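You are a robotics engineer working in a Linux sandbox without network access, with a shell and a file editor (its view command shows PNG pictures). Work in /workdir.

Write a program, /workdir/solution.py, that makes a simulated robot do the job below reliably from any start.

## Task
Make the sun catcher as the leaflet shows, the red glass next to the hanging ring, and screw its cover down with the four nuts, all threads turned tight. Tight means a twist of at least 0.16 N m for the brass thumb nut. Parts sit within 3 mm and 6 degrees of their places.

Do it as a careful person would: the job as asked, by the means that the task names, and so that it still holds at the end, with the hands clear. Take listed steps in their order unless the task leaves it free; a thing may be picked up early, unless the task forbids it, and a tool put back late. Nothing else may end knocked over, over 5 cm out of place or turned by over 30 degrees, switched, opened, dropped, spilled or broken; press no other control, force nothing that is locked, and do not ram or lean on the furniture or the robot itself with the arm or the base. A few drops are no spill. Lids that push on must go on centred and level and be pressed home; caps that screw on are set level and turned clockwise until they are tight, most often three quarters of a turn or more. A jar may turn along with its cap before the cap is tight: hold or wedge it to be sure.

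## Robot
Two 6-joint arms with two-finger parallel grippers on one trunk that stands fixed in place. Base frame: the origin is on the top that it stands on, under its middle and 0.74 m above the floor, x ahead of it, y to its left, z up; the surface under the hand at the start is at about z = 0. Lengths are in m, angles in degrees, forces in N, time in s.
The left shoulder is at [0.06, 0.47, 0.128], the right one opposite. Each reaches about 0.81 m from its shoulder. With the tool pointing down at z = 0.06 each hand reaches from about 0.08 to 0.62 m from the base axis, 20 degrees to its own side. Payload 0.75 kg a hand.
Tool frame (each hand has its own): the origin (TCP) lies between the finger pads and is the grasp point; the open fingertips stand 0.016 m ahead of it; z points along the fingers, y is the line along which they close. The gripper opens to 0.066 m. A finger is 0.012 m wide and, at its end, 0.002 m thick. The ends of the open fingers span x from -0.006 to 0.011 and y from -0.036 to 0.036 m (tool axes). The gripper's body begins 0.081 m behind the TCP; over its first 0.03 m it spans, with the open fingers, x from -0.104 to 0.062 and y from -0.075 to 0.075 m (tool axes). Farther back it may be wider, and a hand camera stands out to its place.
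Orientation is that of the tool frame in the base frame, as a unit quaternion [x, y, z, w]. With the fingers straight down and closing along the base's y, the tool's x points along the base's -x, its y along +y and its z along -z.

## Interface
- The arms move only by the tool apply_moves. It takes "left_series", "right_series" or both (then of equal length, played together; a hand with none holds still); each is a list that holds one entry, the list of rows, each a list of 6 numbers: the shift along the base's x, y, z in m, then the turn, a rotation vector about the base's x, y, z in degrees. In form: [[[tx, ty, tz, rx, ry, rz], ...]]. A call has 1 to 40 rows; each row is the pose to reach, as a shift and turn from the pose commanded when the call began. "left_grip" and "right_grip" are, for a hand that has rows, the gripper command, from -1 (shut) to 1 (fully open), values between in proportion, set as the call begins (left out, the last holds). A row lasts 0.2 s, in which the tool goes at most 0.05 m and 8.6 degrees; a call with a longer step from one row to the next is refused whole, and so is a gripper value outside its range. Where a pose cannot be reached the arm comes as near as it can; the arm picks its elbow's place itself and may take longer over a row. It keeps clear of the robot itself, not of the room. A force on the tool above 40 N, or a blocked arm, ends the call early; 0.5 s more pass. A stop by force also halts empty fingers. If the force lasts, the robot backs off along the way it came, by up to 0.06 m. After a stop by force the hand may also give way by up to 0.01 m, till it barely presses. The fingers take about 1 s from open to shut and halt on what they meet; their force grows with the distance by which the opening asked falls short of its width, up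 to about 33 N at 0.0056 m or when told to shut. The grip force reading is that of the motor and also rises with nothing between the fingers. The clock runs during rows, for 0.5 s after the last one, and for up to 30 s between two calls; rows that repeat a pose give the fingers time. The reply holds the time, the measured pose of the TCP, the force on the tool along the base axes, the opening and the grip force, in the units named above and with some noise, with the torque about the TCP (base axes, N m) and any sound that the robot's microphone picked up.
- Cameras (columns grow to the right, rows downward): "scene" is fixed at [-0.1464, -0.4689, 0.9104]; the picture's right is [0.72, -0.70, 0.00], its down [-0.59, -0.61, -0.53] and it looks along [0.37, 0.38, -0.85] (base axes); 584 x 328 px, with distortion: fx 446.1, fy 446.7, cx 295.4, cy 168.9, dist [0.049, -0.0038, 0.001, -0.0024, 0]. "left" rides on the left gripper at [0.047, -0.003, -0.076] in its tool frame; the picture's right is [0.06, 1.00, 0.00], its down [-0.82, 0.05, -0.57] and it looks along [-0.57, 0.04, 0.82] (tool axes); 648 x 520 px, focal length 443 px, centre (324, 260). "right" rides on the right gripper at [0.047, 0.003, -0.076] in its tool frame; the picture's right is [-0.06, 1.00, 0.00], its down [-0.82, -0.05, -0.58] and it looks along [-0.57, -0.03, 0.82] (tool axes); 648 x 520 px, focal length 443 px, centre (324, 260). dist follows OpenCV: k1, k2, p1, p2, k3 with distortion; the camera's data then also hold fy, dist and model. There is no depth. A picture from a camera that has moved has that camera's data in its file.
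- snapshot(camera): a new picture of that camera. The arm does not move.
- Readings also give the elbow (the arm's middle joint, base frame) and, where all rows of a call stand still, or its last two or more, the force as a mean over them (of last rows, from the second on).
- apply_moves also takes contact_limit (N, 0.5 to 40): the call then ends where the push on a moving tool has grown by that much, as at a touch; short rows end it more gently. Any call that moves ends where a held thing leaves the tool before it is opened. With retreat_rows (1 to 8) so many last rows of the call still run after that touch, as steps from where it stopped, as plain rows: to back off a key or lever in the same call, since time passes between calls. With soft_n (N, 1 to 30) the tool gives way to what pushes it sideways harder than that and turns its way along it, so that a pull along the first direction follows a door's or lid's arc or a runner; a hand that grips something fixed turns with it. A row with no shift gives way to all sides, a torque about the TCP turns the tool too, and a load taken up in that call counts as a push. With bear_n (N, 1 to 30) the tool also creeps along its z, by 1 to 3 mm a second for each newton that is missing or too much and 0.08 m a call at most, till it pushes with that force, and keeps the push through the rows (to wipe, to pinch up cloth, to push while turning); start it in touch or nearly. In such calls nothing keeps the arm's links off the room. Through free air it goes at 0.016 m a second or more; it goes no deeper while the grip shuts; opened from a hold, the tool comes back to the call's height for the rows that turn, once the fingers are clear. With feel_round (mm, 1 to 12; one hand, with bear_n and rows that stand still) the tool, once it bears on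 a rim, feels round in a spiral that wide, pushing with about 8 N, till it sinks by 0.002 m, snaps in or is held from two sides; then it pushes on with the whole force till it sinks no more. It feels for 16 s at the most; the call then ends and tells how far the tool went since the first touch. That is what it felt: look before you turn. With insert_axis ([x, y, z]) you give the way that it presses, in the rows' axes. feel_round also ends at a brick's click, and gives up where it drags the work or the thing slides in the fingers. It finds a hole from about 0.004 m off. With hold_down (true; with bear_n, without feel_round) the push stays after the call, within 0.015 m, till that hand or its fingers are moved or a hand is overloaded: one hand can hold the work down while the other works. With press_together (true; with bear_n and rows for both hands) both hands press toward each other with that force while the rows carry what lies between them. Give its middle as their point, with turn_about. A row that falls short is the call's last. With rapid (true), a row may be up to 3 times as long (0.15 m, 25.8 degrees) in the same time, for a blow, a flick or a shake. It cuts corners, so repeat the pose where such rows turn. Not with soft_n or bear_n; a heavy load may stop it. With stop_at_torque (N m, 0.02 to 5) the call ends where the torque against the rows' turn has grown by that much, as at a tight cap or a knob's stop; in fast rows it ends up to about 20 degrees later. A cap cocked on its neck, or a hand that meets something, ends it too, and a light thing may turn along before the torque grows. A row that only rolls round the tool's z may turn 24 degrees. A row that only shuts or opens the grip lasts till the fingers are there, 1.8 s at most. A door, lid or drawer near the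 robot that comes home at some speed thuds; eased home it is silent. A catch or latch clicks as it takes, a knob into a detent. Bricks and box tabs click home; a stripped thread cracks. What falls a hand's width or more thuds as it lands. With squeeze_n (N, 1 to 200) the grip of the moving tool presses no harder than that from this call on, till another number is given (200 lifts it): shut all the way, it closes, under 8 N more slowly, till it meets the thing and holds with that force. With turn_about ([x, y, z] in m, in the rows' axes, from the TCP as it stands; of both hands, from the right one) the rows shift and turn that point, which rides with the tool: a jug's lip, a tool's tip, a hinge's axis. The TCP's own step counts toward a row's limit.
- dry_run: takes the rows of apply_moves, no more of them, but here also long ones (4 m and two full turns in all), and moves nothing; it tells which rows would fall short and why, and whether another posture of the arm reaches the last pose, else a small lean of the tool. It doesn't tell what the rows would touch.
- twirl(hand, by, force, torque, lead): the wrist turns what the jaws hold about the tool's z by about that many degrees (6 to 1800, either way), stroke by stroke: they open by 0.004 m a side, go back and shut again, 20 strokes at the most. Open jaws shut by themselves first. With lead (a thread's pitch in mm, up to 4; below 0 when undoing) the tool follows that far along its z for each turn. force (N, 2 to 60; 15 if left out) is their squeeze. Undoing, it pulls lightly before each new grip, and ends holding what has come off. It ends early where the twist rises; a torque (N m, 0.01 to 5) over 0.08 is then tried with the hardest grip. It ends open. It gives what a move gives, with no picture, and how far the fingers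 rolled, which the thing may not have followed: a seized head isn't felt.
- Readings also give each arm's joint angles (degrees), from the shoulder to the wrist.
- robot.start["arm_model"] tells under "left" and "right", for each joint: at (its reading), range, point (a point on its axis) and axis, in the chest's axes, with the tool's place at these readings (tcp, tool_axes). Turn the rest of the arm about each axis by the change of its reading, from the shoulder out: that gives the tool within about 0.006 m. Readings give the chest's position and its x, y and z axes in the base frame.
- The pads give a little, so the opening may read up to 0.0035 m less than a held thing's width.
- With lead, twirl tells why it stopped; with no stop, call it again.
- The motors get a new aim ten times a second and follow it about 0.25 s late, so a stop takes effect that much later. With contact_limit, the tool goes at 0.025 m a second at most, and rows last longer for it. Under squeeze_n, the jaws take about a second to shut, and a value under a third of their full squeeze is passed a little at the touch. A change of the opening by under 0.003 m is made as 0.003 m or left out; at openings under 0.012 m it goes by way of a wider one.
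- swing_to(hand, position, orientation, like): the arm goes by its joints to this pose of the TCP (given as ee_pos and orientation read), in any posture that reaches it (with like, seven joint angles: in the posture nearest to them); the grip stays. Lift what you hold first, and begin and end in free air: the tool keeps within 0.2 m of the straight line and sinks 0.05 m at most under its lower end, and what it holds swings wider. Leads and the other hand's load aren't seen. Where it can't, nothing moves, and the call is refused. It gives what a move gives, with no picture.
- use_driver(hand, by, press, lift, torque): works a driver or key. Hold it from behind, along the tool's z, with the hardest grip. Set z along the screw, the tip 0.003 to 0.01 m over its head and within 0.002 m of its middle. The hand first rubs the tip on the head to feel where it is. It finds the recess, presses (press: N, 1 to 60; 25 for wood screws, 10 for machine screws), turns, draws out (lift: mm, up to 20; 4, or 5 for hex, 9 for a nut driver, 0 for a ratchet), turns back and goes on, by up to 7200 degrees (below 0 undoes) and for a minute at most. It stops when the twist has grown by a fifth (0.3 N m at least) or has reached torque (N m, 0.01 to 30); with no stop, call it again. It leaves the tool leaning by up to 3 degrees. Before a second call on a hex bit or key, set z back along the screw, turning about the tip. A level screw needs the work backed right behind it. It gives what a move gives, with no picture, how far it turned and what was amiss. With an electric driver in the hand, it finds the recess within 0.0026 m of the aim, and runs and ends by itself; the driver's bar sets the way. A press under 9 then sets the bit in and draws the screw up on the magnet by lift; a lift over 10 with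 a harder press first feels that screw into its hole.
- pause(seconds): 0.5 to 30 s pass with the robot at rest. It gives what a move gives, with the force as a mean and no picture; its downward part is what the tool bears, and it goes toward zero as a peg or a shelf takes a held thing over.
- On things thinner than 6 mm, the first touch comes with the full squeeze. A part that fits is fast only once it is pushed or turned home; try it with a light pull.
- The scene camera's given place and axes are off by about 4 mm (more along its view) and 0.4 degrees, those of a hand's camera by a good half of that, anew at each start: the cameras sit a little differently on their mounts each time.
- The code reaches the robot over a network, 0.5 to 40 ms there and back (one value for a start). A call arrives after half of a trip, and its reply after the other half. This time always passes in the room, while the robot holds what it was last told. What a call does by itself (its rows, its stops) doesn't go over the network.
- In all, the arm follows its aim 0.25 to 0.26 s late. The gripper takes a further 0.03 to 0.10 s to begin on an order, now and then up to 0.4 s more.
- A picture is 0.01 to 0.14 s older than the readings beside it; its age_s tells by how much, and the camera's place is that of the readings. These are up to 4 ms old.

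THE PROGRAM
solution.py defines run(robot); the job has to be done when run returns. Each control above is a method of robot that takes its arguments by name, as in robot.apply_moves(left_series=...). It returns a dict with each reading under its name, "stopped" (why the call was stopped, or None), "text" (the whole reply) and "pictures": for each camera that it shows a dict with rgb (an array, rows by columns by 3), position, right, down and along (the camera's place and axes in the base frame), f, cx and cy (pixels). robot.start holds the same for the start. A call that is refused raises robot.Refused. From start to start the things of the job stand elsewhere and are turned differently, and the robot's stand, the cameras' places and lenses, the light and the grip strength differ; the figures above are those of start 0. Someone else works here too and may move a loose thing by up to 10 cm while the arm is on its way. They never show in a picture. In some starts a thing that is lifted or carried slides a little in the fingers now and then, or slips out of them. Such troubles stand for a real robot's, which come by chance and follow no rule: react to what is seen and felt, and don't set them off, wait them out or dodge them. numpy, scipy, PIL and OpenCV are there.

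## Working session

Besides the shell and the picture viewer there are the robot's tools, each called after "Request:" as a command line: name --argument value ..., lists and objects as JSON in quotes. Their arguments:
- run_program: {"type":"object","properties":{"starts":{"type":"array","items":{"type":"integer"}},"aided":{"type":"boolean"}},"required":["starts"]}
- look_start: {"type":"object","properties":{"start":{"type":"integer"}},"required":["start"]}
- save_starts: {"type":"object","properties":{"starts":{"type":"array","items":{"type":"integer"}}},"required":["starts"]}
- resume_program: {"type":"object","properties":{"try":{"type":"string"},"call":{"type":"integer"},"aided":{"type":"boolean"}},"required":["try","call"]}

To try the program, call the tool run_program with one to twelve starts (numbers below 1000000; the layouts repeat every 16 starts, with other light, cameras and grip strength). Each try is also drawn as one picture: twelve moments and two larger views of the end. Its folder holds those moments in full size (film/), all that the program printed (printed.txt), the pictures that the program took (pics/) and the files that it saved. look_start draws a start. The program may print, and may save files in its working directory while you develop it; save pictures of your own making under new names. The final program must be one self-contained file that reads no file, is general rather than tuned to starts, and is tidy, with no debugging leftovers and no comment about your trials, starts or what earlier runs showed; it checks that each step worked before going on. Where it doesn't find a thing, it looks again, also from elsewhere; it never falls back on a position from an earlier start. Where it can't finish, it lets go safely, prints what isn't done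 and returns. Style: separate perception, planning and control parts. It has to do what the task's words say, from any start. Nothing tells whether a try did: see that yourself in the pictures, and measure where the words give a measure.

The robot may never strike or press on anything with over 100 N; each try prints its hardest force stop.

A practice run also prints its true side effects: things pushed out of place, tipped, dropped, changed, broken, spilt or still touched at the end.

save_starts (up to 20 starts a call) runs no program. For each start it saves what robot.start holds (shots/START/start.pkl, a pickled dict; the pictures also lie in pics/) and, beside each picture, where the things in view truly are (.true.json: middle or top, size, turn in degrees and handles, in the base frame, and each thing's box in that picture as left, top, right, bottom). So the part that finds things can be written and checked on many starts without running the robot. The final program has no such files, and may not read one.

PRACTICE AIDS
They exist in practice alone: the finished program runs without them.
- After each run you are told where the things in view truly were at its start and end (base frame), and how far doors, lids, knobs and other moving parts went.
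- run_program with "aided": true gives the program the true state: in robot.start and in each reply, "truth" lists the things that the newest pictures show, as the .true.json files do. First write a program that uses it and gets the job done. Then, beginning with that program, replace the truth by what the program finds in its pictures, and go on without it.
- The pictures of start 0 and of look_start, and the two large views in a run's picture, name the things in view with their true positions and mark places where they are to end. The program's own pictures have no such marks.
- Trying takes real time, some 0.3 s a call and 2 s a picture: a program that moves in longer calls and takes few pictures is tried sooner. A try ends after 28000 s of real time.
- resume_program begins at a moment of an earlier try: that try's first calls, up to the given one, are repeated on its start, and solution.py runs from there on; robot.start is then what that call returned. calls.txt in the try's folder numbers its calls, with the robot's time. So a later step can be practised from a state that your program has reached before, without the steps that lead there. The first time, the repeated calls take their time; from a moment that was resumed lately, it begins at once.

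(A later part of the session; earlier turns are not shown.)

```bash
cd /workdir && cat src/30_perception.py
```

```text
# ======================================================================
# Perception: the hand cameras and what they show
# ======================================================================


def picture_pose(picture):
    axes = np.c_[picture["right"], picture["down"], picture["along"]]
    return pose(picture["position"], Rotation.from_matrix(axes).as_matrix())


def to_hsv(rgb):
    return cv2.cvtColor(np.clip(rgb, 0, 255).astype(np.float32) / 255, cv2.COLOR_RGB2HSV)


def sample(image, pixels, interpolation=cv2.INTER_LINEAR, outside=0):
    grid = np.asarray(pixels, np.float32).reshape(-1, pixels.shape[-2], 2)
    values = cv2.remap(image, grid, None, interpolation, borderMode=cv2.BORDER_CONSTANT, borderValue=outside)
    return values.reshape(pixels.shape[:-1] + image.shape[2:])


class Calibration:
    """An arm's true tool and camera poses for its joint readings.

    The values are six joint offsets, the give of shoulder and elbow under the arm's
    weight, and the camera's shift and turn on its mount.
    """

    MOUNTS = {"left": (0.047, -0.0028, -0.0757), "right": (0.047, 0.0028, -0.0757)}
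    SPREAD = np.r_[[3 * DEG] * 6, [1 * DEG] * 2, [5 * MM] * 3, [1.5 * DEG] * 3]
    NOISE = np.r_[[0.3 * MM] * 3, [0.08 * DEG] * 3]

    def __init__(self, kin, picture, side):
        self.kin = kin
        camera = picture_pose(picture)
        self.mount = pose(self.MOUNTS[side], (inverse(kin.tool) @ camera)[:3, :3])
        self.bias = camera[:3, 3] - (kin.tool @ self.mount)[:3, 3]
        self.values = np.zeros(14)
        self.fitted = False

    def errors(self, q, values=None):
        values = self.values if values is None else values
        return values[:6] + np.r_[0, values[6:8], 0, 0, 0] * self.kin.levers(q)

    def tool(self, q, values=None):
        return self.kin.forward(q + self.errors(q, values))

    def lens(self, values=None):
        values = self.values if values is None else values
        return nudged(self.mount, values[8:14])

    def joints_of_picture(self, picture, seed):
        q = self.kin.solve(shifted(picture_pose(picture), -self.bias) @ inverse(self.mount), seed)
        return seed if q is None else q

    def posture(self, target, near, margin=1.0):
        """The joint readings at which the tool truly is at target, or None."""
        close = np.abs(difference(target, self.kin.forward(near))) < [0.08] * 3 + [0.6] * 3
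        q = self.kin.solve(target, near if close.all() else self.kin.seed(target))
        if q is None:
            return None
        q -= self.errors(q - self.errors(q))
        q[5] = wrap(q[5])
        return q if self.kin.allowed(q, margin) else None

    def fit(self, sightings):
        """Fit the values to (joints, the frame's pose in the camera) pairs; return the frame, or None if they disagree."""
        first = self.tool(sightings[0][0]) @ self.lens() @ sightings[0][1]

        def frame(x):
            return level_pose((x[14], x[15], FRAME_TOP), x[16])

        def misses(x):
            rows = []
            for q, seen in sightings:
                camera = frame(x) @ inverse(seen)
                step = difference(self.tool(q, x), camera @ inverse(self.lens(x)))
                rows.append(step / self.NOISE)
            return np.array(rows)

        start = np.r_[self.values, first[:2, 3], yaw_of(first)]
        scale = np.r_[self.SPREAD, 0.01, 0.01, 0.05]
        x = least_squares(lambda x: np.r_[misses(x).ravel(), x[:14] / self.SPREAD], start,
                          x_scale=scale, loss="soft_l1", f_scale=2.0).x
        if np.linalg.norm(misses(x), axis=1).max() > 12:
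            return None
        self.values, self.fitted = x[:14], True
        return frame(x)


def link(models, frames):
    """Turn the arms' first joints until both put the frame in one place; return it, or None if they cannot."""

    def turned(turns):
        feet = [pose(model.kin.points[0]) for model in models]
        return [foot @ pose(turn=model.kin.axes[0] * turn) @ inverse(foot) @ frame
                for model, foot, frame, turn in zip(models, feet, frames, turns)]

    def misses(turns):
        return np.r_[difference(*turned(turns))[[0, 1, 5]] / [MM, MM, 0.3 * DEG], turns / (2 * DEG)]

    result = least_squares(misses, np.zeros(2))
    if np.linalg.norm(result.fun) > 7:
        return None
    for model, turn in zip(models, result.x):
        model.values[0] += turn
    return turned(result.x)[0]


class View:
    """One picture of a hand camera."""

    def __init__(self, picture, model, q, opening):
        self.rgb = picture["rgb"].astype(np.float32)
        self.focal, self.centre = picture["f"], np.array([picture["cx"], picture["cy"]])
        self.model, self.q, self.opening = model, q, opening
        self.update()

    def update(self):
        """Take up the arm's newest calibration."""
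        self.tool = self.model.tool(self.q)
        self.camera = self.tool @ self.model.lens()
        self.to_camera = inverse(self.camera)
        self.eye = self.camera[:3, 3]
        self.fingers = np.zeros(self.rgb.shape[:2], np.uint8)
        for side in (-1, 1):
            self.fill(self.fingers, apply(self.tool, finger_corners(self.opening, side)), 5 if self.model.fitted else 25)

    @cached_property
    def hsv(self):
        return to_hsv(cv2.GaussianBlur(self.rgb, (0, 0), 1.0))

    def project(self, points):
        seen = apply(self.to_camera, points)
        return seen[..., :2] / np.maximum(seen[..., 2:], 0.01) * self.focal + self.centre

    def rays(self, pixels):
        flat = (np.asarray(pixels, float) - self.centre) / self.focal
        return unit(np.concatenate([flat, np.ones_like(flat[..., :1])], axis=-1)) @ self.camera[:3, :3].T

    def on_level(self, pixels, z):
        rays = self.rays(pixels)
        return self.eye + rays * (z - self.eye[2]) / np.minimum(rays[..., 2:], -0.05)

    def fill(self, mask, corners, margin):
        hull = cv2.convexHull(np.clip(self.project(corners), -3000, 3000).round().astype(np.int32))
        cv2.fillConvexPoly(mask, hull, 1)
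        cv2.polylines(mask, [hull], True, 1, 2 * margin)

    def hidden(self, occluders=()):
        """The mask of what the fingers and these convex things cover."""
        mask = self.fingers.copy()
        for corners in occluders:
            self.fill(mask, corners, 3)
        return mask

    def outline(self, edges_from, place, spacing=4.0):
        """Points on a shape's edges in its own axes, their pixels and outward normals."""
        edges = edges_from(apply(inverse(place), self.eye))
        ends = self.project(apply(place, edges))
        runs = ends[:, 1] - ends[:, 0]
        lengths = np.linalg.norm(runs, axis=1) + 1e-9
        totals = np.cumsum(np.minimum(lengths, 400))
        marks = np.arange(spacing / 2, totals[-1], spacing)
        index = np.searchsorted(totals, marks)
        share = 1 - (totals[index] - marks) / np.minimum(lengths, 400)[index]
        points = edges[index, 0] + share[:, None] * (edges[index, 1] - edges[index, 0])
        normals = (runs / lengths[:, None])[index][:, ::-1] * [-1, 1]
        return points, self.project(apply(place, points)), normals

    def find_edges(self, paint, pixels, normals, reach, hidden):
        """Along each normal, where the paint ends (nan where it is not seen to)."""
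        offsets = np.arange(-reach - 3, reach + 3.01, 0.5)
        line = pixels[:, None] + normals[:, None] * offsets[:, None]
        along = normals[:, None, ::-1] * [1, -1]
        profile = sum(sample(self.rgb, line + k * along, cv2.INTER_CUBIC) for k in (-1.3, 0, 1.3)) / 3
        hsv = to_hsv(profile)
        likeness = paint.likeness(hsv)
        if paint.shaded_walls:
            likeness *= hsv[..., 2] / 0.5
        clear = sample(hidden, line, cv2.INTER_NEAREST, 1) == 0
        step = np.linalg.norm(profile[:, 8:-4] - profile[:, 4:-8], axis=2)
        fall = likeness[:, :-12] - likeness[:, 12:]
        peak = (step >= np.roll(step, 1, axis=1)) & (step >= np.roll(step, -1, axis=1))
        peak &= clear[:, :-12] & clear[:, 12:] & (step > 9) & (fall > -0.3)
        peak[:, [0, -1]] = False
        offsets = offsets[6:-6]
        evidence = np.sqrt(step) * (0.3 + np.maximum(fall, 0)) * peak / (1 + 1.5 * (offsets / reach) ** 2)
        rows, best = np.arange(len(pixels)), np.clip(evidence.argmax(axis=1), 1, len(offsets) - 2)
        before, at, after = (step[rows, best + k] for k in (-1, 0, 1))
        found = offsets[best] + 0.25 * (before - after) / np.minimum(before - 2 * at + after, -1e-3)
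        return np.where(evidence[rows, best] > 0, found, np.nan)


@dataclass
class Fit:
    """A pose, its covariance in its own axes, and how much of the outline is in sight and was found."""

    place: np.ndarray
    covariance: np.ndarray
    in_sight: float
    support: float
    count: int

    @property
    def position(self):
        return self.place[:3, 3]


def own_step(place, step):
    return place @ pose(step[:3], step[3:])


def fit_pose(shape, views, guess, spread, reaches, occluders=(), prior=None):
    """Fit a pose to the shape's edges in the views. spread is the prior's, in the shape's own axes."""
    prior = guess if prior is None else prior
    masks = [view.hidden(occluders) for view in views]
    place, slips = guess, np.zeros((len(views), 3))
    size = 6 + slips.size
    stiffness = np.r_[1 / np.asarray(spread) ** 2, np.full(slips.size, 1 / (0.4 * MM if len(views) > 1 else 1e-6) ** 2)]
    for reach in reaches:
        marks, total, visible = [], 0, 0
        for view, mask, slip in zip(views, masks, slips):
            points, pixels, normals = view.outline(shape.edges, shifted(place, slip), 4.0 if reach < 6 else 7.0)
            free = sample(mask, pixels[None], cv2.INTER_NEAREST, 1)[0] == 0
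            total, visible = total + len(points), visible + free.sum()
            points, pixels, normals = points[free], pixels[free], normals[free]
            offsets = view.find_edges(shape.paint, pixels, normals, reach, mask) if free.any() else np.empty(0)
            found = np.isfinite(offsets)
            marks.append((points[found], (pixels + normals * offsets[:, None])[found], normals[found]))
        for _ in range(3):
            away = inverse(prior) @ place
            matrix = np.diag(stiffness)
            gradient = stiffness * np.r_[away[:3, 3], rotation_vector(away), slips.ravel()]
            inliers = 0
            for i, (view, (points, targets, normals)) in enumerate(zip(views, marks)):
                to_camera = view.to_camera @ shifted(place, slips[i])
                seen = apply(to_camera, points)
                flat = seen[:, :2] / seen[:, 2:]
                misses = ((flat * view.focal + view.centre - targets) * normals).sum(axis=1)
                pull = np.c_[normals, -(normals * flat).sum(axis=1)] * view.focal / seen[:, 2:]
                own = pull @ to_camera[:3, :3]
                jacobian = np.zeros((len(points), size))
                jacobian[:, :6] = np.c_[own, np.cross(points, own)]
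                jacobian[:, 6 + 3 * i:9 + 3 * i] = pull @ view.to_camera[:3, :3]
                noise = max(0.6, reach / 4)
                weights = 1 / (noise ** 2 + misses ** 2)
                matrix += jacobian.T @ (jacobian * weights[:, None])
                gradient += jacobian.T @ (weights * misses)
                inliers += (np.abs(misses) < 1.0).sum()
            step = -np.linalg.solve(matrix, gradient)
            place, slips = own_step(place, step[:6]), slips + step[6:].reshape(-1, 3)
    return Fit(place, np.linalg.inv(matrix)[:6, :6], visible / max(total, 1), inliers / max(visible, 1), int(inliers))


def refit(shape, views, guess, spread, starts, occluders=()):
    """The best of several fits, begun at these steps away from the guess."""
    fits = [fit_pose(shape, views, guess, spread, (5, 3, 2), occluders)]
    fits += [fit_pose(shape, views, own_step(guess, step), spread, (11, 7, 4, 3, 2), occluders, guess) for step in starts]
    return max(fits, key=lambda fit: fit.count)


def around(*steps):
    """No step, and each of these (millimetres and degrees) either way."""
    steps = np.array(steps) * np.repeat([MM, DEG], 3)
    return np.concatenate([np.zeros((1, 6)), steps, -steps])


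def top_view(view, image, middle, half, cell, z):
    """The image as seen from straight above, with rows along y and columns along x; 0 where hidden."""
    steps = np.arange(-half, half + 1) * cell
    x, y = np.meshgrid(middle[0] + steps, middle[1] + steps)
    pixels = view.project(np.stack([x, y, np.full_like(x, z)], axis=-1))
    return sample(image * (1 - view.fingers), pixels)


def locate_plate(plate, view, near, z, half_range):
    """Rough poses of a plate within half_range of near, the best first. Their yaw holds to an eighth turn."""
    cell, size = 2.5 * MM, 44
    half = size + int(half_range / cell)
    wood = top_view(view, 2 * plate.paint.likeness(view.hsv).astype(np.float32) - 1, near, half, cell, z)
    found = []
    for scale, yaw in itertools.product((0.92, 1.0, 1.08), np.arange(10) * EIGHTH / 10):
        template = np.zeros((2 * size + 1,) * 2, np.float32)
        for polygon, value in [(plate.rim * 1.07, -1), (plate.rim, 1)] + [(w, -1) for w in plate.windows]:
            corners = apply(level_pose((0, 0, 0), yaw), polygon)[:, :2] * scale / cell + size
            cv2.fillPoly(template, [np.round(corners * 16).astype(np.int32)], value, shift=4)
        _, score, _, cell_at = cv2.minMaxLoc(cv2.matchTemplate(wood, template, cv2.TM_CCORR) / np.abs(template).sum())
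        middle = np.r_[near[:2] + (np.array(cell_at) + size - half) * cell, z]
        found.append((score, level_pose(view.eye + (middle - view.eye) / scale, yaw)))
    return [place for score, place in sorted(found, key=lambda f: -f[0])[:3] if score > 0.15]


FREE = np.r_[[20 * MM] * 3, [8 * DEG] * 3]


def find_plate(plate, view, near, z, half_range, occluders=()):
    """The plate's pose from one view, or None."""
    fits = [fit_pose(plate, [view], guess, FREE, (14, 9, 5, 3, 2), occluders)
            for guess in locate_plate(plate, view, np.asarray(near, float), z, half_range)]
    best = max(fits, key=lambda fit: fit.count, default=None)
    return best if best and best.support > 0.5 and best.count > 100 else None


@dataclass
class Blob:
    """A patch of one paint. size is its area over that of the part; doubt runs from 0 to about 1."""

    pixel: np.ndarray
    position: np.ndarray
    size: float
    doubt: float


def find_blobs(view, solid, z=0.012):
    mask = (solid.paint.likeness(view.hsv) > 0.5).astype(np.uint8) * (1 - view.fingers)
    mask = cv2.morphologyEx(cv2.morphologyEx(mask, cv2.MORPH_OPEN, np.ones((3, 3))), cv2.MORPH_CLOSE, np.ones((5, 5)))
    rim = cv2.dilate(view.fingers, np.ones((5, 5)), borderValue=1)
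    blobs = []
    for contour in cv2.findContours(mask, cv2.RETR_EXTERNAL, cv2.CHAIN_APPROX_NONE)[0]:
        hull = cv2.convexHull(contour)
        moments = cv2.moments(hull)
        if moments["m00"] < 60 or cv2.contourArea(contour) < 0.25 * moments["m00"]:
            continue
        pixel = np.array([moments["m10"], moments["m01"]]) / moments["m00"]
        position = view.on_level(pixel, z)
        seen = apply(view.to_camera, position)
        size = moments["m00"] * seen[2] ** 3 / np.linalg.norm(seen) / view.focal ** 2 / solid.area
        cut = rim[contour[:, 0, 1], contour[:, 0, 0]].mean() > 0.08
        roundness = moments["m00"] / np.pi / cv2.minEnclosingCircle(hull)[1] ** 2
        slant = np.linalg.norm(seen) / (view.eye[2] - z)
        doubt = abs(np.log(size / 1.05)) + 0.3 * cut + 2 * max(0.0, 0.65 - roundness) + 0.3 * max(0.0, slant - 1.3)
        blobs.append(Blob(pixel, position, size, doubt))
    return blobs


def nearest_blob(view, solid, near, radius):
    blobs = [b for b in find_blobs(view, solid, near[2]) if 0.3 < b.size < 3.2 and flat_distance(b.position, near) < radius]
    return min(blobs, key=lambda b: flat_distance(b.position, near), default=None)


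def crossing(views, pixels, z):
    """The point nearest to the pixels' rays, drawn a little toward the height z."""
    matrix, vector = 0.02 * np.outer(UP, UP), 0.02 * z * UP
    for view, pixel in zip(views, pixels):
        ray = view.rays(pixel)
        across = np.eye(3) - np.outer(ray, ray)
        matrix, vector = matrix + across, vector + across @ view.eye
    return np.linalg.solve(matrix, vector)


def contrast(solid, view, likeness, place):
    """How much better the paint fits just inside the outline than just outside."""
    _, pixels, normals = view.outline(solid.silhouette, place, 10.0)
    inside, outside = sample(likeness, np.stack([pixels - 3 * normals, pixels + 3 * normals]))
    return float(np.mean(inside - outside))


LYING = np.r_[[10 * MM] * 3, 15 * DEG, 15 * DEG, 30 * DEG]


def find_solid(solid, views, near, radius, occluders=()):
    """The pose of a loose part that lies within radius of near, or None."""
    sightings = [(view, blob) for view in views if (blob := nearest_blob(view, solid, near, radius))]
    if not sightings:
        return None
    views = [view for view, _ in sightings]
    middle = crossing(views, [blob.pixel for _, blob in sightings], near[2])
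    maps = [cv2.GaussianBlur(solid.paint.likeness(view.hsv).astype(np.float32), (0, 0), 3) for view in views]
    guesses = [pose(middle, attitude) @ pose(-solid.centroid) for attitude in solid.attitudes]
    guesses.sort(key=lambda g: -sum(contrast(solid, view, likeness, g) for view, likeness in zip(views, maps)))
    fits = [fit_pose(solid, views, guess, LYING, (12, 8, 5, 3, 2), occluders) for guess in guesses[:8]]
    best = max(fits, key=lambda fit: fit.count)
    for _ in range(2):
        if 0.4 < best.support < 0.88:
            best = refit(solid, views, best.place, LYING, around((0, 0, 3, 0, 0, 0), (0, 0, 0, 8, 0, 0), (0, 0, 0, 0, 8, 0)), occluders)
    return best


def shows_collar(view, nut):
    """Whether the face on top of a nut is not smooth but carries the collar, which belongs underneath."""
    top = fit_pose(SOLIDS["brass"], [view], nut, np.r_[[1 * MM] * 3, [1 * DEG] * 3], (3, 2)).place
    pixels = view.project(apply(top, np.stack([circle(r, 36, NUT_HEIGHT / 2) for r in np.arange(5.5, 9.6, 0.5) * MM])))
    free = ~sample(view.fingers, pixels, cv2.INTER_NEAREST, 1).any(axis=0)
    brightness = sample(view.rgb.mean(axis=2), pixels)[:, free]
    return free.sum() > 12 and np.median(np.abs(np.diff(brightness, 2, axis=0)).max(axis=0)) > 0.33 * (brightness.mean() + 5)


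def attitude_of_nut(views, nut):
    """A nut's fitted pose, turned over if it shows its collar, and spun until its y axis is level."""
    if tilt_of(nut) < 45 * DEG and np.mean([shows_collar(view, nut) for view in views]) >= 0.5:
        nut = nut @ pose(NUT_COLLAR * UP, (np.pi, 0, 0))
    return nut @ pose(turn=np.arctan2(nut[2, 1], nut[2, 0]) * UP)


def ring_evidence(view, frame):
    """For each of the eight spokes, how much a brass ring shows at its end."""
    likeness = PAINTS["brass"].likeness(view.hsv).astype(np.float32)
    evidence = np.zeros(8)
    for k in range(8):
        middle = heading(k * EIGHTH) * RING_CIRCLE
        band, eye = (view.project(apply(frame, middle + circle(r, 24, -3 * MM)))[None] for r in (9.3 * MM, 5 * MM))
        free = sample(view.fingers, band, cv2.INTER_NEAREST, 1) == 0
        evidence[k] = np.mean(free * (sample(likeness, band) - sample(likeness, eye)))
    return evidence


def in_eighths(place, like):
    """A plate's pose, turned by whole eighths to the yaw nearest to that of like."""
    return place @ level_pose((0, 0, 0), np.round((yaw_of(like) - yaw_of(place)) / EIGHTH) * EIGHTH)


def hole_evidence(view, cover):
    """How much more the odd spokes of the cover look drilled than the even ones."""
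    evidence = 0.0
    for k in range(8):
        middle = heading(k * EIGHTH) * STUD_CIRCLE
        pixels = np.stack([view.project(apply(cover, middle + circle(r * COVER_HOLE_RADIUS, 12))) for r in (0.5, 1.7)])
        if not sample(view.fingers, pixels, cv2.INTER_NEAREST, 1).any():
            hole, wood = sample(view.rgb, pixels)
            evidence += np.linalg.norm(hole - wood.mean(axis=0), axis=1).mean() / np.linalg.norm(wood.mean(axis=0)) * (-1) ** (k + 1)
    return evidence


def rail_evidence(view, cover):
    """How much more the rails under the cover seem to run along its x axis than along its y axis."""
    evidence = np.zeros(8)
    for k in range(8):
        spots = heading((k + 0.5) * EIGHTH) * 50 * MM + circle(4 * MM, 8, -COVER_THICKNESS)
        pixels = view.project(apply(cover, spots))[None]
        colour = sample(view.hsv, pixels)[0]
        evidence[k] = np.nan if sample(view.fingers, pixels, cv2.INTER_NEAREST, 1).any() else np.mean(colour[:, 1] * colour[:, 2])
    across, along = evidence[[1, 2, 5, 6]], evidence[[0, 3, 4, 7]]
    return 0.0 if np.isnan(across).all() or np.isnan(along).all() else np.nanmean(across) - np.nanmean(along)


def paper_likeness(view):
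    hue, saturation, value = np.moveaxis(view.hsv, -1, 0)
    greenish = ramp((60 - np.abs(hue - 140)) / 10) * ramp((saturation - 0.07) / 0.03)
    return (ramp((0.2 - saturation) / 0.06) * ramp((value - 0.42) / 0.1) * (1 - greenish)).astype(np.float32)


def locate_leaflet(views):
    """The middle of the leaflet's front foot, with x pointing into the leaflet, or None."""
    middle, cell, half, size = np.array([0.5, 0.0]), 5 * MM, 100, 54
    paper = np.clip(sum(top_view(view, 2 * paper_likeness(view) - 1, middle, half, cell, 0.0) for view in views), -1, 1)
    end, found = LEAFLET_WIDTH / 2, []
    for yaw in np.radians(np.arange(-20, 21, 2.5)):
        template = np.zeros((2 * size + 1,) * 2, np.float32)
        for near, far, side, value in ((-0.02, 0.012, end + 0.05, -1), (0.0, 0.02, end, 1)):
            corners = apply(level_pose((0, 0, 0), yaw), [[near, -side, 0], [far, -side, 0], [far, side, 0], [near, side, 0]])
            cv2.fillPoly(template, [np.round((corners[:, :2] / cell + size) * 16).astype(np.int32)], value, shift=4)
        template[template < 0] *= (template > 0).sum() / (template < 0).sum()
        _, score, _, at = cv2.minMaxLoc(cv2.matchTemplate(paper, template, cv2.TM_CCORR) / np.abs(template).sum())
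        found.append((score, level_pose(np.r_[middle + (np.array(at) + size - half) * cell, 0.0], yaw)))
    score, place = max(found, key=lambda f: f[0])
    return place if score > 0.3 else None


def shades(view, points):
    """The colour at these places without its brightness; nan where it is hidden."""
    pixels = view.project(points)[None]
    rgb = sample(cv2.GaussianBlur(view.rgb, (0, 0), 2), pixels)[0] + 1
    hidden = (sample(view.fingers, pixels, cv2.INTER_NEAREST, 1)[0] > 0) | (rgb.max(axis=1) < 45)
    return np.where(hidden[:, None], np.nan, rgb / rgb.sum(axis=1, keepdims=True))
```

```bash
cd /workdir && cat src/35_bench.py src/50_control.py
```

```text
@dataclass
class Lead:
    """A place where a loose part of some kind was seen."""

    kind: str
    position: np.ndarray
    doubt: float


class Bench:
    """What is known about the things on the table."""

    CELL = 0.01
    GRID = np.stack(np.meshgrid(np.arange(0.0, 0.55, CELL), np.arange(-0.45, 0.451, CELL), 0.0), axis=-1)[:, :, 0]
    TRACKING = np.r_[3 * MM, 3 * MM, 0.4 * MM, 0.12 * DEG, 0.12 * DEG, 1 * DEG]

    def __init__(self):
        self.frame = None
        self.leaflet = None
        self.done = []
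        self.leads = []
        self.table_shade = {}
        self.bare = np.full(self.GRID.shape[:2], 0.45)

    # ---- the frame and what is on it

    @property
    def top(self):
        """The plate that shows on top of the work, and its pose in the frame's axes."""
        if COVER_SLOT in self.done:
            return COVER, COVER_SLOT.places[0]
        return frame_with([slot.number for slot in self.done]), np.eye(4)

    def position(self, slot):
        return (self.frame @ slot.places[0])[:3, 3]

    def hull(self, slot):
        corners = apply(self.frame @ slot.places[0], SEATED[slot.kind].corners)
        return np.r_[corners, corners + THREAD_LENGTH * UP] if slot.kind == "brass" else corners

    def track(self, view, occluders=()):
        """Follow the frame from where it was; False if it is not seen there."""
        plate, offset = self.top
        occluders = list(occluders) + [self.hull(slot) for slot in self.done if slot.kind == "brass"]
        prior = level_pose(np.r_[self.frame[:2, 3], FRAME_TOP], yaw_of(self.frame)) @ offset
        for shifts in (np.zeros((1, 3)), circle(8 * MM, 6)):
            fits = [fit_pose(plate, [view], shifted(self.frame @ offset, shift), self.TRACKING, reaches, occluders, shifted(prior, shift))
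                    for shift in shifts for reaches in ((6, 3, 2), (22, 15, 10, 6, 3, 2))]
            fit = max(fits, key=lambda fit: fit.count)
            if fit.support > 0.55 and fit.count > 50 and abs(fit.position[2] - prior[2, 3]) < 5 * MM and tilt_of(fit.place) < 2 * DEG:
                self.frame = fit.place @ inverse(offset)
                return True
        return False

    def seat_of(self, kind, place):
        """The slot in which a part with this pose sits and is to stay, or None."""
        slots = NUT_SLOTS if kind == "brass" else [slot for slot in self.done if slot.kind == kind]
        near = (slot for slot in slots if np.all(np.abs(self.position(slot) - place[:3, 3]) < [5 * MM, 5 * MM, 11 * MM]))
        return next(near, None) if tilt_of(place) < 45 * DEG else None

    def on_frame(self, position):
        return flat_distance(position, self.frame[:3, 3]) < RING_CIRCLE + RING_RADIUS

    def sits(self, view, slot):
        """Whether the view shows the slot's part in its place; None if it hardly shows that place."""
        if slot.kind == "brass":
            return self.nut_on_stud(view, slot) is not None
        if slot == COVER_SLOT:
            cover = fit_pose(COVER, [view], self.frame @ slot.places[0], FREE, (5, 3, 2))
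            return cover.support > 0.7 and abs(cover.position[2] - COVER_TOP) < 2.5 * MM and tilt_of(cover.place) < 2.5 * DEG
        shape, place = SEATED[slot.kind], self.frame @ slot.places[0]
        nearer = [other for other in self.done if other != slot and other.kind != "cover"
                  and flat_distance(self.position(other), view.eye) < flat_distance(place[:3, 3], view.eye)]
        occluders = [self.hull(other) for other in nearer]
        snug = fit_pose(shape, [view], place, np.r_[[0.5 * MM] * 3, 0.3 * DEG, 0.3 * DEG, 1 * DEG], (7, 4, 3, 2), occluders)
        if snug.in_sight < 0.5:
            return None
        pixels = view.project(apply(snug.place, circle(7.5 * MM, 12, shape.corners[:, 2].max())))[None]
        painted = np.mean(shape.paint.likeness(sample(view.hsv, pixels)) > 0.3)
        away = inverse(place) @ snug.place
        return snug.support > 0.55 and painted > 0.3 and np.linalg.norm(away[:3, 3]) < 2.5 * MM and tilt_of(away) < 5 * DEG

    def nut_on_stud(self, view, slot):
        """The middle of the nut that the view shows on the slot's stud, right way up; or None."""
        guess = shifted(self.frame @ slot.places[0], THREAD_LENGTH / 2 * UP)
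        spread = np.r_[2 * MM, 2 * MM, 4 * MM, [1 * DEG] * 3]
        fit = refit(SOLIDS["brass"], [view], guess, spread, around((3, 0, 0, 0, 0, 0), (0, 3, 0, 0, 0, 0), (0, 0, 3, 0, 0, 0)))
        there = fit.support > 0.5 and fit.in_sight > 0.5 and flat_distance(fit.position, guess[:3, 3]) < 5 * MM
        return fit.position if there and not shows_collar(view, fit.place) else None

    # ---- loose parts and bare table

    def explained(self, view):
        """The mask of the studs, the ring and the parts that are in their places."""
        hulls = [self.hull(slot) for slot in self.done if slot.kind != "cover"]
        hulls.append(apply(self.frame, circle(RING_RADIUS, 8) + heading(0) * RING_CIRCLE))
        for stud in circle(STUD_CIRCLE, 4, phase=EIGHTH):
            hulls.append(apply(self.frame, stud + np.r_[circle(STUD_RADIUS, 4), circle(STUD_RADIUS, 4, STUD_TOP - FRAME_TOP)]))
        mask = np.zeros_like(view.fingers)
        for hull in hulls:
            view.fill(mask, hull, 2)
        return mask

    def on_leaflet(self, position):
        if self.leaflet is None:
            return False
        x, y, _ = apply(inverse(self.leaflet), position)
        return x > -5 * MM and abs(y) < LEAFLET_WIDTH / 2 + 0.5 * x

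    def notice(self, view):
        """Note the loose parts and the bare table that an empty hand's view shows."""
        explained = self.explained(view)
        for kind, solid in SOLIDS.items():
            for blob in find_blobs(view, solid):
                column, row = blob.pixel.astype(int)
                if blob.doubt < 1.0 and not explained[row, column] and not self.on_leaflet(blob.position):
                    self.add_lead(Lead(kind, blob.position, blob.doubt))
        for blob in find_blobs(view, COVER, COVER_STORED_TOP):
            if blob.doubt < 1.0 and not self.on_frame(blob.position) and not self.on_leaflet(blob.position):
                self.add_lead(Lead("cover", blob.position, blob.doubt))
        seen = shades(view, self.GRID.reshape(-1, 3)).reshape(self.GRID.shape)
        off = np.linalg.norm(seen - self.table_shade[view.model], axis=-1)
        self.bare = np.where(np.isnan(off), self.bare, 0.7 * self.bare + 0.3 * (off < 0.055))

    def add_lead(self, lead):
        same = [old for old in self.leads if old.kind == lead.kind and flat_distance(old.position, lead.position) < 0.025]
        if all(lead.doubt < old.doubt + 0.15 for old in same):
            self.forget(lead.kind, lead.position, 0.025)
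            self.leads.append(lead)

    def forget(self, kind, position, radius=0.03):
        self.leads = [lead for lead in self.leads if lead.kind != kind or flat_distance(lead.position, position) >= radius]

    def learn_table(self, views):
        """Take the table's colour, as this camera sees it, from round the frame."""
        points = np.r_[self.frame[:2, 3], 0.0] + circle(PLATE_RADIUS + 0.02, 60)
        self.table_shade[views[0].model] = np.nanmedian(np.concatenate([shades(view, points) for view in views]), axis=0)

    def bare_spots(self):
        """Places on the table, and how far round each it looks bare."""
        radii = cv2.distanceTransform((self.bare > 0.5).astype(np.uint8), cv2.DIST_L2, 5) * self.CELL
        return self.GRID.reshape(-1, 3), radii.ravel()
# ======================================================================
# Control: moving one arm
# ======================================================================


def in_rows(steps):
    return np.c_[steps[:, :3], np.degrees(steps[:, 3:])]


class Slack:
    """Where the soft joints come to rest against their command, learnt while moving.

    A joint rests at command + bias + sag * lever, less a friction against its last
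    direction that grows with the lever.
    """

    SAG = np.array([0.0, 2.3, 1.7, 0.0, 0.0, 0.0]) * DEG
    FRICTION = np.array([0.3, 0.05, 0.1, 0.08, 0.08, 0.2]) * DEG
    LOADED_FRICTION = np.array([0.0, 1.2, 1.1, 0.0, 0.0, 0.0]) * DEG
    JITTER = np.array([0.14, 0.25, 0.28, 0.13, 0.23, 0.23]) * DEG

    def __init__(self):
        self.state = np.c_[np.zeros(6), self.SAG, self.FRICTION, self.LOADED_FRICTION]
        self.covariance = np.array([np.diag([0.2, 1.5, 0.1, 0.5]) ** 2 * DEG ** 2] * 6)

    @staticmethod
    def terms(levers, directions):
        return np.c_[np.ones(6), levers, -directions, -directions * np.abs(levers)]

    def expected(self, levers, directions):
        return (self.state * self.terms(levers, directions)).sum(axis=1)

    def learn(self, levers, directions, rest):
        terms = self.terms(levers, directions)
        surprise = rest - self.expected(levers, directions)
        for j in np.flatnonzero(np.abs(directions) > 0.9):
            self.covariance[j, 0, 0] += (0.2 * self.JITTER[j]) ** 2
            spread = self.covariance[j] @ terms[j]
            gain = spread / (terms[j] @ spread + self.JITTER[j] ** 2)
            self.state[j] += gain * np.clip(surprise[j], -1.5 * DEG, 1.5 * DEG)
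            self.covariance[j] -= np.outer(gain, spread)


class Arm:
    """One arm, addressed by the true pose of its tool."""

    MAX_ROWS = 40
    TWIST_STEP = 12 * DEG

    def __init__(self, robot, side):
        self.robot, self.side = robot, side
        self.kin = Kinematics(robot.start, side)
        self.model = Calibration(self.kin, robot.start["pictures"][side], side)
        self.slack = Slack()
        self.q = self.kin.home.copy()
        self.load = None
        self.frictions = []
        self.read(robot.start)
        self.lose_track()

    # ---- readings

    def read(self, reply):
        self.reply = reply
        self.opening = reply[self.side + "_grip_width"]
        self.squeeze = reply[self.side + "_grip_force"]
        self.force = np.array(reply.get(self.side + "_mean force", reply[self.side + "_wrist_force"]))
        self.torque = np.array(reply[self.side + "_ft_torque"])
        q = np.radians(reply[self.side + "_joint angles"])[self.kin.JOINTS]
        tool = pose(reply[self.side + "_ee_pos"], Rotation.from_quat(reply[self.side + "_orientation"]).as_matrix())
        rough, jacobian = self.kin.jacobian(q)
        weights = 1 / np.array([0.1 * MM] * 3 + [0.06 * DEG] * 3)
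        rows = np.vstack([jacobian * weights[:, None], np.eye(6) / (0.06 * DEG)])
        wanted = np.r_[difference(tool, rough) * weights, np.zeros(6)]
        self.q = q + np.linalg.lstsq(rows, wanted, rcond=None)[0]
        return reply

    @property
    def tool(self):
        return self.model.tool(self.q)

    @property
    def wrist(self):
        return self.kin.clockwise * self.q[5]

    @property
    def twist(self):
        """The torque against a clockwise roll, with the wrist's own friction in it."""
        return -self.torque @ self.tool[:3, 2]

    def order(self, control, **arguments):
        try:
            return self.read(control(**arguments))
        except self.robot.Refused as refusal:
            raise Trouble(f"the {self.side} arm refused: {refusal}") from None

    def look(self):
        picture = self.robot.snapshot(camera=self.side)["pictures"][self.side]
        self.q = self.model.joints_of_picture(picture, self.q)
        return View(picture, self.model, self.q.copy(), self.opening)

    def hulls(self, view):
        """What this hand hides in a view of the other hand's camera."""
        if view.model is self.model:
            return []
        fingers = [finger_corners(self.opening + grow, side) for side in (-1, 1) for grow in (-4 * MM, 4 * MM)]
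        return [apply(self.tool, corners) for corners in fingers + [HAND]]

    # ---- free motion

    def lose_track(self):
        """The robot has changed the commanded pose by itself: go on from a guess at it."""
        self.command = self.kin.forward(self.q - self.slack.expected(self.kin.levers(self.q), np.zeros(6)))
        self.synced = False

    def sync(self):
        """Make the commanded pose known again. Only in free air."""
        aim = self.q - self.slack.expected(self.kin.levers(self.q), np.zeros(6))
        tool = self.kin.forward(aim)
        like = np.zeros(7)
        like[self.kin.JOINTS] = np.degrees(aim)
        self.order(self.robot.swing_to, hand=self.side, position=tool[:3, 3].tolist(), like=like.tolist(),
                   orientation=Rotation.from_matrix(tool[:3, :3]).as_quat().tolist())
        self.command, self.synced = tool, True

    def trace(self, postures, step):
        """Joint rows through the postures, at most step apart and easing out at the end."""
        rows, first = [], self.q
        for last in postures:
            probe = [self.kin.forward(self.kin.between(first, last, s)) for s in np.linspace(0, 1, 5)]
            steps = np.array([difference(b, a) for a, b in itertools.pairwise(probe)])
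            length = 4 * max(np.linalg.norm(steps[:, :3], axis=1).max(),
                             np.linalg.norm(steps[:, 3:], axis=1).max() * step / (6.5 * DEG), 1e-6)
            count = int(np.ceil(length / step))
            shares = list(np.arange(1, count + 1) / count)
            if last is postures[-1]:
                shares[-1:-1] = [1 - rest / length for rest in (12 * MM, 5 * MM, 1.5 * MM) if rest < 0.7 * length / count]
            rows += [self.kin.between(first, last, s) for s in shares]
            first = last
        return rows

    def aims(self, rows):
        """Commands that bring the joints to these rows, and the joints' last directions."""
        commands, directions, reached = [], np.zeros(6), self.q.copy()
        for q in rows:
            travel = q - reached
            moving = np.abs(travel) > 0.06 * DEG
            directions = np.where(moving, np.sign(travel), directions)
            reached = np.where(moving, q, reached)
            commands.append(self.kin.forward(q - self.slack.expected(self.kin.levers(q), directions)))
        return commands, directions

    def send(self, commands, **options):
        """Play commanded poses; the command is unknown afterward if the call ended early."""
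        spaced, last = [], self.command
        for command in commands:
            step = difference(command, last)
            count = int(max(np.linalg.norm(step[:3]) / 0.048, np.linalg.norm(step[3:]) / (8.4 * DEG))) + 1
            spaced += [nudged(last, step * (i + 1) / count) for i in range(count)]
            last = command
        while spaced:
            count = min(len(spaced), self.MAX_ROWS)
            while np.abs(np.diff([difference(c, self.command)[3:] for c in spaced[:count]], axis=0)).max(initial=0) > 1:
                count -= 1
            steps = np.array([difference(c, self.command) for c in spaced[:count]])
            if not self.call(in_rows(steps), **options):
                return False
            self.command, spaced = spaced[count - 1], spaced[count:]
        return True

    def can_follow(self, postures):
        """Ask the robot whether it would get through these postures."""
        rows = self.trace(postures, 0.05)
        steps = np.array([difference(c, self.command) for c in self.aims(rows[::-1][::len(rows) // 30 + 1][::-1])[0]])
        for last, step in itertools.pairwise(steps[:, 3:]):
            if np.linalg.norm(step - last) > np.pi:
                step -= 2 * np.pi * unit(step)
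        try:
            reply = self.robot.dry_run(**{self.side + "_series": [in_rows(steps).tolist()]})
        except self.robot.Refused:
            return False
        return "fall short" not in reply["text"]

    def call(self, rows, opening=None, **options):
        """Play rows; False if the call ended early."""
        options[self.side + "_series"] = [np.asarray(rows, float).tolist()]
        if opening is not None:
            options[self.side + "_grip"] = float(np.clip(2 * opening / FULL_OPENING - 1, -1, 1))
        self.order(self.robot.apply_moves, **options)
        if self.reply["stopped"] or "out of reach" in self.reply["text"]:
            self.lose_track()
            return False
        return True

    def follow(self, postures, step=0.03, free=True, **options):
        """Move through joint postures. free says that nothing is touched on the way."""
        if free and not self.synced:
            self.sync()
        rows = self.trace(postures, step)
        commands, directions = self.aims(rows)
        if not self.send(commands, **options):
            raise Trouble(f"the {self.side} arm was stopped: {self.reply['stopped'] or 'out of reach'}")
        if free:
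            commanded = self.kin.solve(self.command, self.q)
            self.slack.learn(self.kin.levers(self.q), directions, self.q - commanded)

    def move(self, *targets, **options):
        """Move the tool through true poses."""
        postures, q = [], self.q
        for target in targets:
            q = self.model.posture(target, q, 0.05)
            if q is None:
                raise Trouble(f"the {self.side} arm cannot reach {np.round(target[:3, 3], 3)}")
            postures.append(q)
        self.follow(postures, **options)

    def settle(self, target, tolerance, tries=4, **options):
        """Move to target until each tool axis is within its tolerance."""
        for _ in range(tries):
            self.move(target, **options)
            if np.all(np.abs(apply(inverse(target), self.tool[:3, 3])) < tolerance):
                return True
        return False

    # ---- in touch with things

    def grip(self, opening, **options):
        self.call(np.zeros((2, 6)), opening=opening, **options)

    @property
    def holds(self):
        return self.load is not None and self.opening > 5 * MM

    def press(self, rows=3, **options):
        """Bear down where the tool is."""
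        self.call(np.zeros((rows, 6)), **options)
        self.lose_track()

    def sink(self, depth):
        """Straight down from where the tool is, slowly."""
        if depth > 1 * MM:
            self.move(shifted(self.tool, -depth * UP), step=0.004, free=False)

    def roll(self, by, pace, sink=0.0, **options):
        """Turn the wrist alone, clockwise from above if by is above 0; True if a torque ends that early."""
        whole = np.r_[-sink * UP, self.command[:3, 2] * by]
        if self.call(in_rows(np.linspace(0, 1, int(abs(by) / pace) + 2)[1:, None] * whole), **options):
            self.command = nudged(self.command, whole)
        return "torque" in (self.reply["stopped"] or "")

    def wind(self, wrist):
        """Bring the wrist to this angle. Only in free air."""
        if not self.synced:
            self.sync()
        if abs(wrist - self.wrist) > 5 * DEG:
            self.roll(wrist - self.wrist, 20 * DEG)

    def feel_friction(self):
        """Roll on a little in free air, to learn the wrist's own friction."""
        for _ in range(2):
            self.roll(self.TWIST_STEP, self.TWIST_STEP / 2.9)
            self.frictions.append(self.twist)

    def twists(self, last):
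        """Roll on in short steps up to this wrist angle; after each, the twist beyond the wrist's own friction."""
        while self.wrist + self.TWIST_STEP < last:
            self.roll(self.TWIST_STEP, self.TWIST_STEP / 2.9)
            yield self.twist - np.mean(self.frictions)

    def rise(self, height):
        """Straight up, slowly at first."""
        marks = [mark for mark in (4 * MM, 12 * MM, 24 * MM, 40 * MM) if mark < height - 2 * MM]
        self.call([[0, 0, z, 0, 0, 0] for z in marks + [height]])
        self.lose_track()

    def let_go(self, spare=8 * MM, height=55 * MM):
        self.load = None
        self.grip(self.opening + spare)
        self.rise(height)
```

```bash
cd /workdir && sed -n 1,330p src/60_job.py
```

```text
# ======================================================================
# Control: the job, step by step
# ======================================================================

IN_HAND = np.r_[2 * MM, 3 * MM, 3 * MM, 5 * DEG, 4 * DEG, 3 * DEG]
TURN = 2 * np.pi
SNUG, TIGHT, AMPLY_TIGHT = 0.07, 0.16, 0.3  # twists in N m
LOOSE_GAP = 0.3 * MM  # between a nut and the cover, till all four are on
NUT_SPARE = 20 * MM
STILL = np.r_[[2 * MM] * 3, [2 * DEG] * 3]

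# The views that calibrate an arm: its turn from straight out, then the stance.
CALIBRATING = [(0, (0.12, 0.22, 0)), (0, (0.2, 0.1, -25)), (-70, (0.01, 0.1, 0)), (0, (0.0, 0.09, 0)),
               (0, (0.03, 0.15, 10)), (70, (0.01, 0.1, 0)), (130, (0.02, 0.12, 10))]


def shows_tight(twists):
    """Whether a run of twists has made a nut tight. Once the pads slip over its corners, the twist rises and falls."""
    over = np.flatnonzero(np.greater(twists, TIGHT))
    return len(over) > 1 and (max(twists) > AMPLY_TIGHT or len(twists) - over[0] > 5)


class Job:
    TRIES = 7

    def __init__(self, robot):
        self.robot = robot
        self.arms = [Arm(robot, "right"), Arm(robot, "left")]
        self.bench = Bench()
        self.planner = Planner(self.arms, self.bench)
        self.ready = False
        self.last_seen = None
        self.failed_grips = []
        self.gaps = {}
        self.tight = {}  # for each tight nut, how far it turned before it felt so

    # ---- getting about and looking

    def park(self, arm):
        target = self.planner.parking(arm)
        if np.linalg.norm(arm.tool[:3, 3] - target[:3, 3]) > 0.04:
            arm.follow(self.planner.first_feasible(arm, [(None, [target])])[1])

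    def give_way_to(self, arm):
        for other in self.arms:
            if other is not arm:
                self.park(other)

    def look(self, arm):
        view = arm.look()
        if self.ready and arm.load is None:
            self.bench.notice(view)
        return view

    def look_at(self, arm, point, stances, unlike=(), facing=None):
        self.give_way_to(arm)
        arm.follow(self.planner.viewpoint(arm, point, stances, unlike, facing), opening=FULL_OPENING)
        return self.look(arm)

    def search(self, near):
        """Views of the table, from near outward, each with its arm and the point looked at."""
        for spot in [np.r_[near[:2], 0.0]] + self.planner.search_spots(near):
            arm = self.planner.arm_for(spot, empty=True)
            try:
                yield arm, spot, self.look_at(arm, spot, WIDE)
            except Trouble:
                continue

    def find_frame(self, near):
        """Find the frame anew, and tell from its ring how it is turned."""
        plate, offset = self.bench.top
        for arm, spot, view in self.search(near):
            fit = find_plate(plate, view, spot, FRAME_TOP + offset[2, 3], 0.14)
            views, evidence = [], np.zeros(8)
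            while fit and fit.support > 0.7 and len(views) < 4:
                place = in_eighths(fit.place, views[-1][1]) if views else fit.place
                views.append((view, place))
                evidence += ring_evidence(view, place @ inverse(offset))
                if len(views) > 1 and np.diff(np.sort(evidence))[-1] > 0.35:
                    self.bench.frame = place @ inverse(offset) @ level_pose((0, 0, 0), evidence.argmax() * EIGHTH)
                    return
                try:
                    view = self.look_at(arm, place[:3, 3], NEAR + WIDE, [seen for seen, _ in views[1:]])
                except Trouble:
                    break
                fit = find_plate(plate, view, place[:3, 3], FRAME_TOP + offset[2, 3], 0.06)
        raise Trouble("the frame is nowhere to be seen")

    # ---- getting ready

    def calibrate(self, arm):
        """Fit the arm's calibration to views of the frame; return the frame and the views."""
        middle = self.bench.frame[:3, 3]
        out = np.arctan2(*(middle - arm.kin.shoulder)[1::-1])
        views, sightings = [], []
        for turn, stance in CALIBRATING:
            try:
                view = self.look_at(arm, middle, [stance], facing=out + turn * DEG * np.sign(arm.kin.shoulder[1]))
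            except Trouble:
                continue
            fit = find_plate(FRAME, view, middle, FRAME_TOP, 0.06)
            if fit and fit.support > 0.75:
                views.append(view)
                sightings.append((view.q, view.to_camera @ in_eighths(fit.place, self.bench.frame)))
        if len(views) < 4:
            raise Trouble(f"the {arm.side} camera saw the frame too seldom")
        frame = arm.model.fit(sightings)
        if frame is None:
            raise Trouble(f"the {arm.side} camera's views of the frame disagree")
        return frame, views

    def get_ready(self):
        """Find the frame, calibrate both arms on it, and look the table over."""
        for arm in self.arms:
            self.park(arm)
        self.find_frame(np.array([0.3, 0.0, 0.0]) if self.bench.frame is None else self.bench.frame[:3, 3])
        frames, views = zip(*(self.calibrate(arm) for arm in self.arms))
        frame = link([arm.model for arm in self.arms], frames)
        if frame is None:
            raise Trouble("the two cameras disagree on where the frame is")
        everything = sum(views, [])
        for view in everything:
            view.update()
        evidence = sum(ring_evidence(view, frame) for view in everything)
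        self.bench.frame = frame @ level_pose((0, 0, 0), evidence.argmax() * EIGHTH)
        self.bench.leaflet = locate_leaflet(everything)
        for arm, own in zip(self.arms[::-1], views[::-1]):
            self.bench.learn_table(own)
            for x, y in ((0.4, 0.24), (0.24, 0.26), (0.08, 0.25), (0.14, 0.06)):
                try:
                    everything.append(self.look_at(arm, np.array([x, y * np.sign(arm.kin.shoulder[1]), 0.0]), WIDE))
                except Trouble:
                    continue
        self.bench.leaflet = locate_leaflet(everything)
        for view in everything:
            self.bench.notice(view)
        self.ready = True
        return True

    # ---- finding and taking a part

    def examine(self, arm, kind, position):
        """The pose of the part that seems to lie at position, from close by; or None."""
        solid, views = SOLIDS[kind], []
        for _ in range(3):
            views.append(self.look_at(arm, position, CLOSE, views))
            blob = nearest_blob(views[-1], solid, position, 0.04)
            if blob is None and len(views) == 1:
                continue
            position = position if blob is None else blob.position
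            if len(views) > 1:
                fit = find_solid(solid, views, position, 0.03)
                if fit is None or fit.support < 0.45:
                    return None
                allowance = -0.04 if tilt_of(fit.place) > 45 * DEG else 0.08 * (kind == "brass")
                if fit.support + allowance > (0.84 if len(views) == 2 else 0.7):
                    break
        else:
            return None
        if kind != "brass":
            return fit.place
        if fit.position[2] > COVER_TOP and not any(self.bench.track(view) for view in views):
            self.find_frame(fit.position)
        return attitude_of_nut(views, fit.place)

    def examine_cover(self, arm, position):
        """The pose of the cover, with its holes on the odd spokes and its x axis between the rails; or None."""
        views, places = [], []
        for stances in (WIDE, NEAR, NEAR, NEAR):
            views.append(self.look_at(arm, position, stances, views[1:]))
            fit = find_plate(COVER, views[-1], position, COVER_STORED_TOP, 0.08)
            if fit is None or fit.support < 0.7:
                return None
            places.append(in_eighths(fit.place, places[0]) if places else fit.place)
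            position = fit.position
            holes = sum(map(hole_evidence, views, places))
            if len(views) > 1 and abs(holes) > 1.0:
                places = [place @ level_pose((0, 0, 0), EIGHTH * (holes < 0)) for place in places]
                return places[-1] @ level_pose((0, 0, 0), 2 * EIGHTH * (sum(map(rail_evidence, views, places)) < 0))
        return None

    def best_lead(self, kind, near, tried):
        """The most promising lead. The frame's wood passes for brass or glass, so leads on it come last unless a part was lost."""
        leads = [lead for lead in self.bench.leads if lead.kind == kind
                 and all(flat_distance(lead.position, old) > 0.025 for old in tried)
                 and min(self.planner.stretch(arm, lead.position) for arm in self.arms) < 0.62]
        return min(leads, default=None, key=lambda lead: flat_distance(lead.position, near) + 0.6 * lead.doubt
                   + (self.last_seen is None and self.bench.on_frame(lead.position)))

    def seek(self, slot):
        """Find a loose part for the slot; return the arm that should take it and its pose."""
        goal, tried = self.bench.position(slot), []
        near = goal if self.last_seen is None else self.last_seen
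        searching = None
        while True:
            lead = self.best_lead(slot.kind, near, tried)
            if lead is None:
                searching = searching or self.search(tried[0] if tried else near)
                if next(searching, None) is None:
                    raise Trouble("no such part is to be seen")
                continue
            tried.append(lead.position)
            arm = self.planner.arm_for(lead.position, goal)
            try:
                place = self.examine_cover(arm, lead.position) if slot == COVER_SLOT else self.examine(arm, slot.kind, lead.position)
            except Trouble:
                place = None
            self.bench.forget(slot.kind, lead.position)
            if place is None:
                continue
            seat = self.bench.seat_of(slot.kind, place)
            if seat is None:
                self.bench.add_lead(Lead(slot.kind, place[:3, 3], 0.0))
                return arm, place
            if seat not in self.bench.done:
                self.bench.done.append(seat)
                self.gaps.setdefault(seat, THREAD_LENGTH)
                raise Trouble(f"{seat} is there already")

    def take(self, arm, slot, lying):
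        """Grip the part, lift it, and see how it sits in the fingers."""
        part, places = PARTS[slot.kind], [self.bench.frame @ place for place in slot.places]
        self.last_seen = lying[:3, 3]
        arm.grip(part.grips[0].width + part.spare)
        grip, route = self.planner.grasp(arm, part, lying, places, self.failed_grips)
        arm.follow(route, opening=grip.width + part.spare)
        fit = refit(part.shape, [arm.look()], lying, STILL, around((3, 0, 0, 0, 0, 0), (0, 3, 0, 0, 0, 0)))
        if fit.support < 0.55:
            raise Trouble("the part is no longer where it was")
        self.failed_grips.append(grip)
        self.close_on(arm, fit.place @ grip.tool, grip.width, part.spare)
        self.failed_grips.pop()
        arm.load = Load(part, inverse(arm.tool) @ fit.place, fit.place)
        self.bench.forget(slot.kind, fit.position)
        arm.move(self.planner.raised(shifted(arm.tool, 0.02 * UP), arm.load), step=0.015, free=False)
        if slot != COVER_SLOT:
            self.check_load(arm, arm.look())

    @staticmethod
    def close_on(arm, target, width, spare):
        """Bring the open fingers to target and shut them on something of this width."""
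        arm.settle(target @ pose((0, 0, -12 * MM)), np.array([1.5, 2.0, 2.5]) * MM, step=0.01)
        arm.settle(target, np.array([1.2, 2.0, 1.3]) * MM, tries=2, step=0.006, free=False)
        short = -apply(inverse(target), arm.tool[:3, 3])[2]
        if short > 4.5 * MM:
            raise Trouble("the fingers do not get down beside the part")
        if short > 1.5 * MM:
            arm.move(target @ pose((0, 0, -short - 0.5 * MM)), free=False)
        arm.grip(0.0)
        if abs(arm.opening - width) > 6 * MM:
            arm.grip(width + spare)
            raise Trouble("the fingers did not close on the part's faces")

    def check_load(self, arm, view):
        """See how the load sits in the fingers now."""
        load = arm.load
        if not arm.holds:
            raise Trouble("the part has left the fingers")
        turns = [(0, 0, 0, 0, 0, 3)] if load.part.kind == "cover" else [(0, 0, 0, 9, 0, 0), (0, 0, 0, 0, 7, 0)]
        starts = around((3, 0, 0, 0, 0, 0), (0, 3, 0, 0, 0, 0), (0, 0, 3, 0, 0, 0), *turns)
        fit = refit(load.part.shape, [view], arm.tool @ load.held, IN_HAND, starts, arm.hulls(view))
        if fit.support < 0.55:
            raise Trouble("the part is not seen in the fingers as it should be")
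        load.held = inverse(arm.tool) @ fit.place

    def set_down(self, arm, goal):
        """Put the load on bare table, as nearly upright as may be, where the arm that suits goal can take it."""
        load = arm.load
        self.give_way_to(arm)
        for places in self.planner.resting_places(arm, goal):
            try:
                place, route = self.planner.placing(arm, places)
            except Trouble:
                continue
            arm.follow(route)
            arm.move(shifted(place, 6 * MM * UP) @ inverse(load.held), step=0.015, free=False)
            arm.press(rows=6, bear_n=2, insert_axis=[0, 0, -1])
            arm.let_go(load.part.spare)
            self.last_seen = place[:3, 3]
            self.bench.add_lead(Lead(load.part.kind, place[:3, 3], 0.0))
            return
        raise Trouble("there is no bare place to put the part down")

    # ---- bringing a part to its slot

    def observe(self, arm, watcher):
        """See through the watcher's camera where the load and the frame are; False if the frame is not there."""
        view = watcher.look()
        self.check_load(arm, view)
        return self.bench.track(view, [arm.load.corners(arm.tool)] + arm.hulls(view))

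    def offset(self, arm, place):
        """The step from a place on the frame to the load."""
        return difference(arm.tool @ arm.load.held, self.bench.frame @ place)

    def hover(self, arm, place, height, **options):
        arm.move(shifted(self.bench.frame @ place, height * UP) @ inverse(arm.load.held), **options)

    def bring(self, arm, slot, watcher):
        """Carry the load to above its slot; return its place in the frame's axes, or None if it cannot go in from this hold."""
        for _ in range(3):
            if not arm.load.fits:
                return None
            if watcher is arm:
                self.give_way_to(arm)
            elif not self.bench.track(watcher.look()):
                self.watch_frame(watcher)
            try:
                place, route = self.planner.placing(arm, [self.bench.frame @ place for place in slot.places])
            except Trouble:
                return None
            place = inverse(self.bench.frame) @ place
            arm.follow(route)
            if self.observe(arm, watcher):
                return place
            self.find_frame(self.bench.frame[:3, 3])
        raise Trouble("the frame does not stay in sight")

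    def line_up(self, arm, watcher, place, height):
        """Hold the load this high above its place, as exactly as the arm allows."""
        size = np.linalg.norm(arm.load.part.shape.corners[:, :2], axis=1).max()
        for tolerance in np.array([0.8, 0.9, 1.0, 1.2, 1.4, 1.6]) * MM:
            self.hover(arm, place, height, step=0.012)
            if not self.observe(arm, watcher):
                raise Trouble("the frame is no longer where it was")
            off = self.offset(arm, place)
            if np.hypot(np.linalg.norm(off[:2]), off[5] * size) < tolerance and off[2] < height + 4 * MM:
                return

    def enter(self, arm, watcher, place, rim):
```

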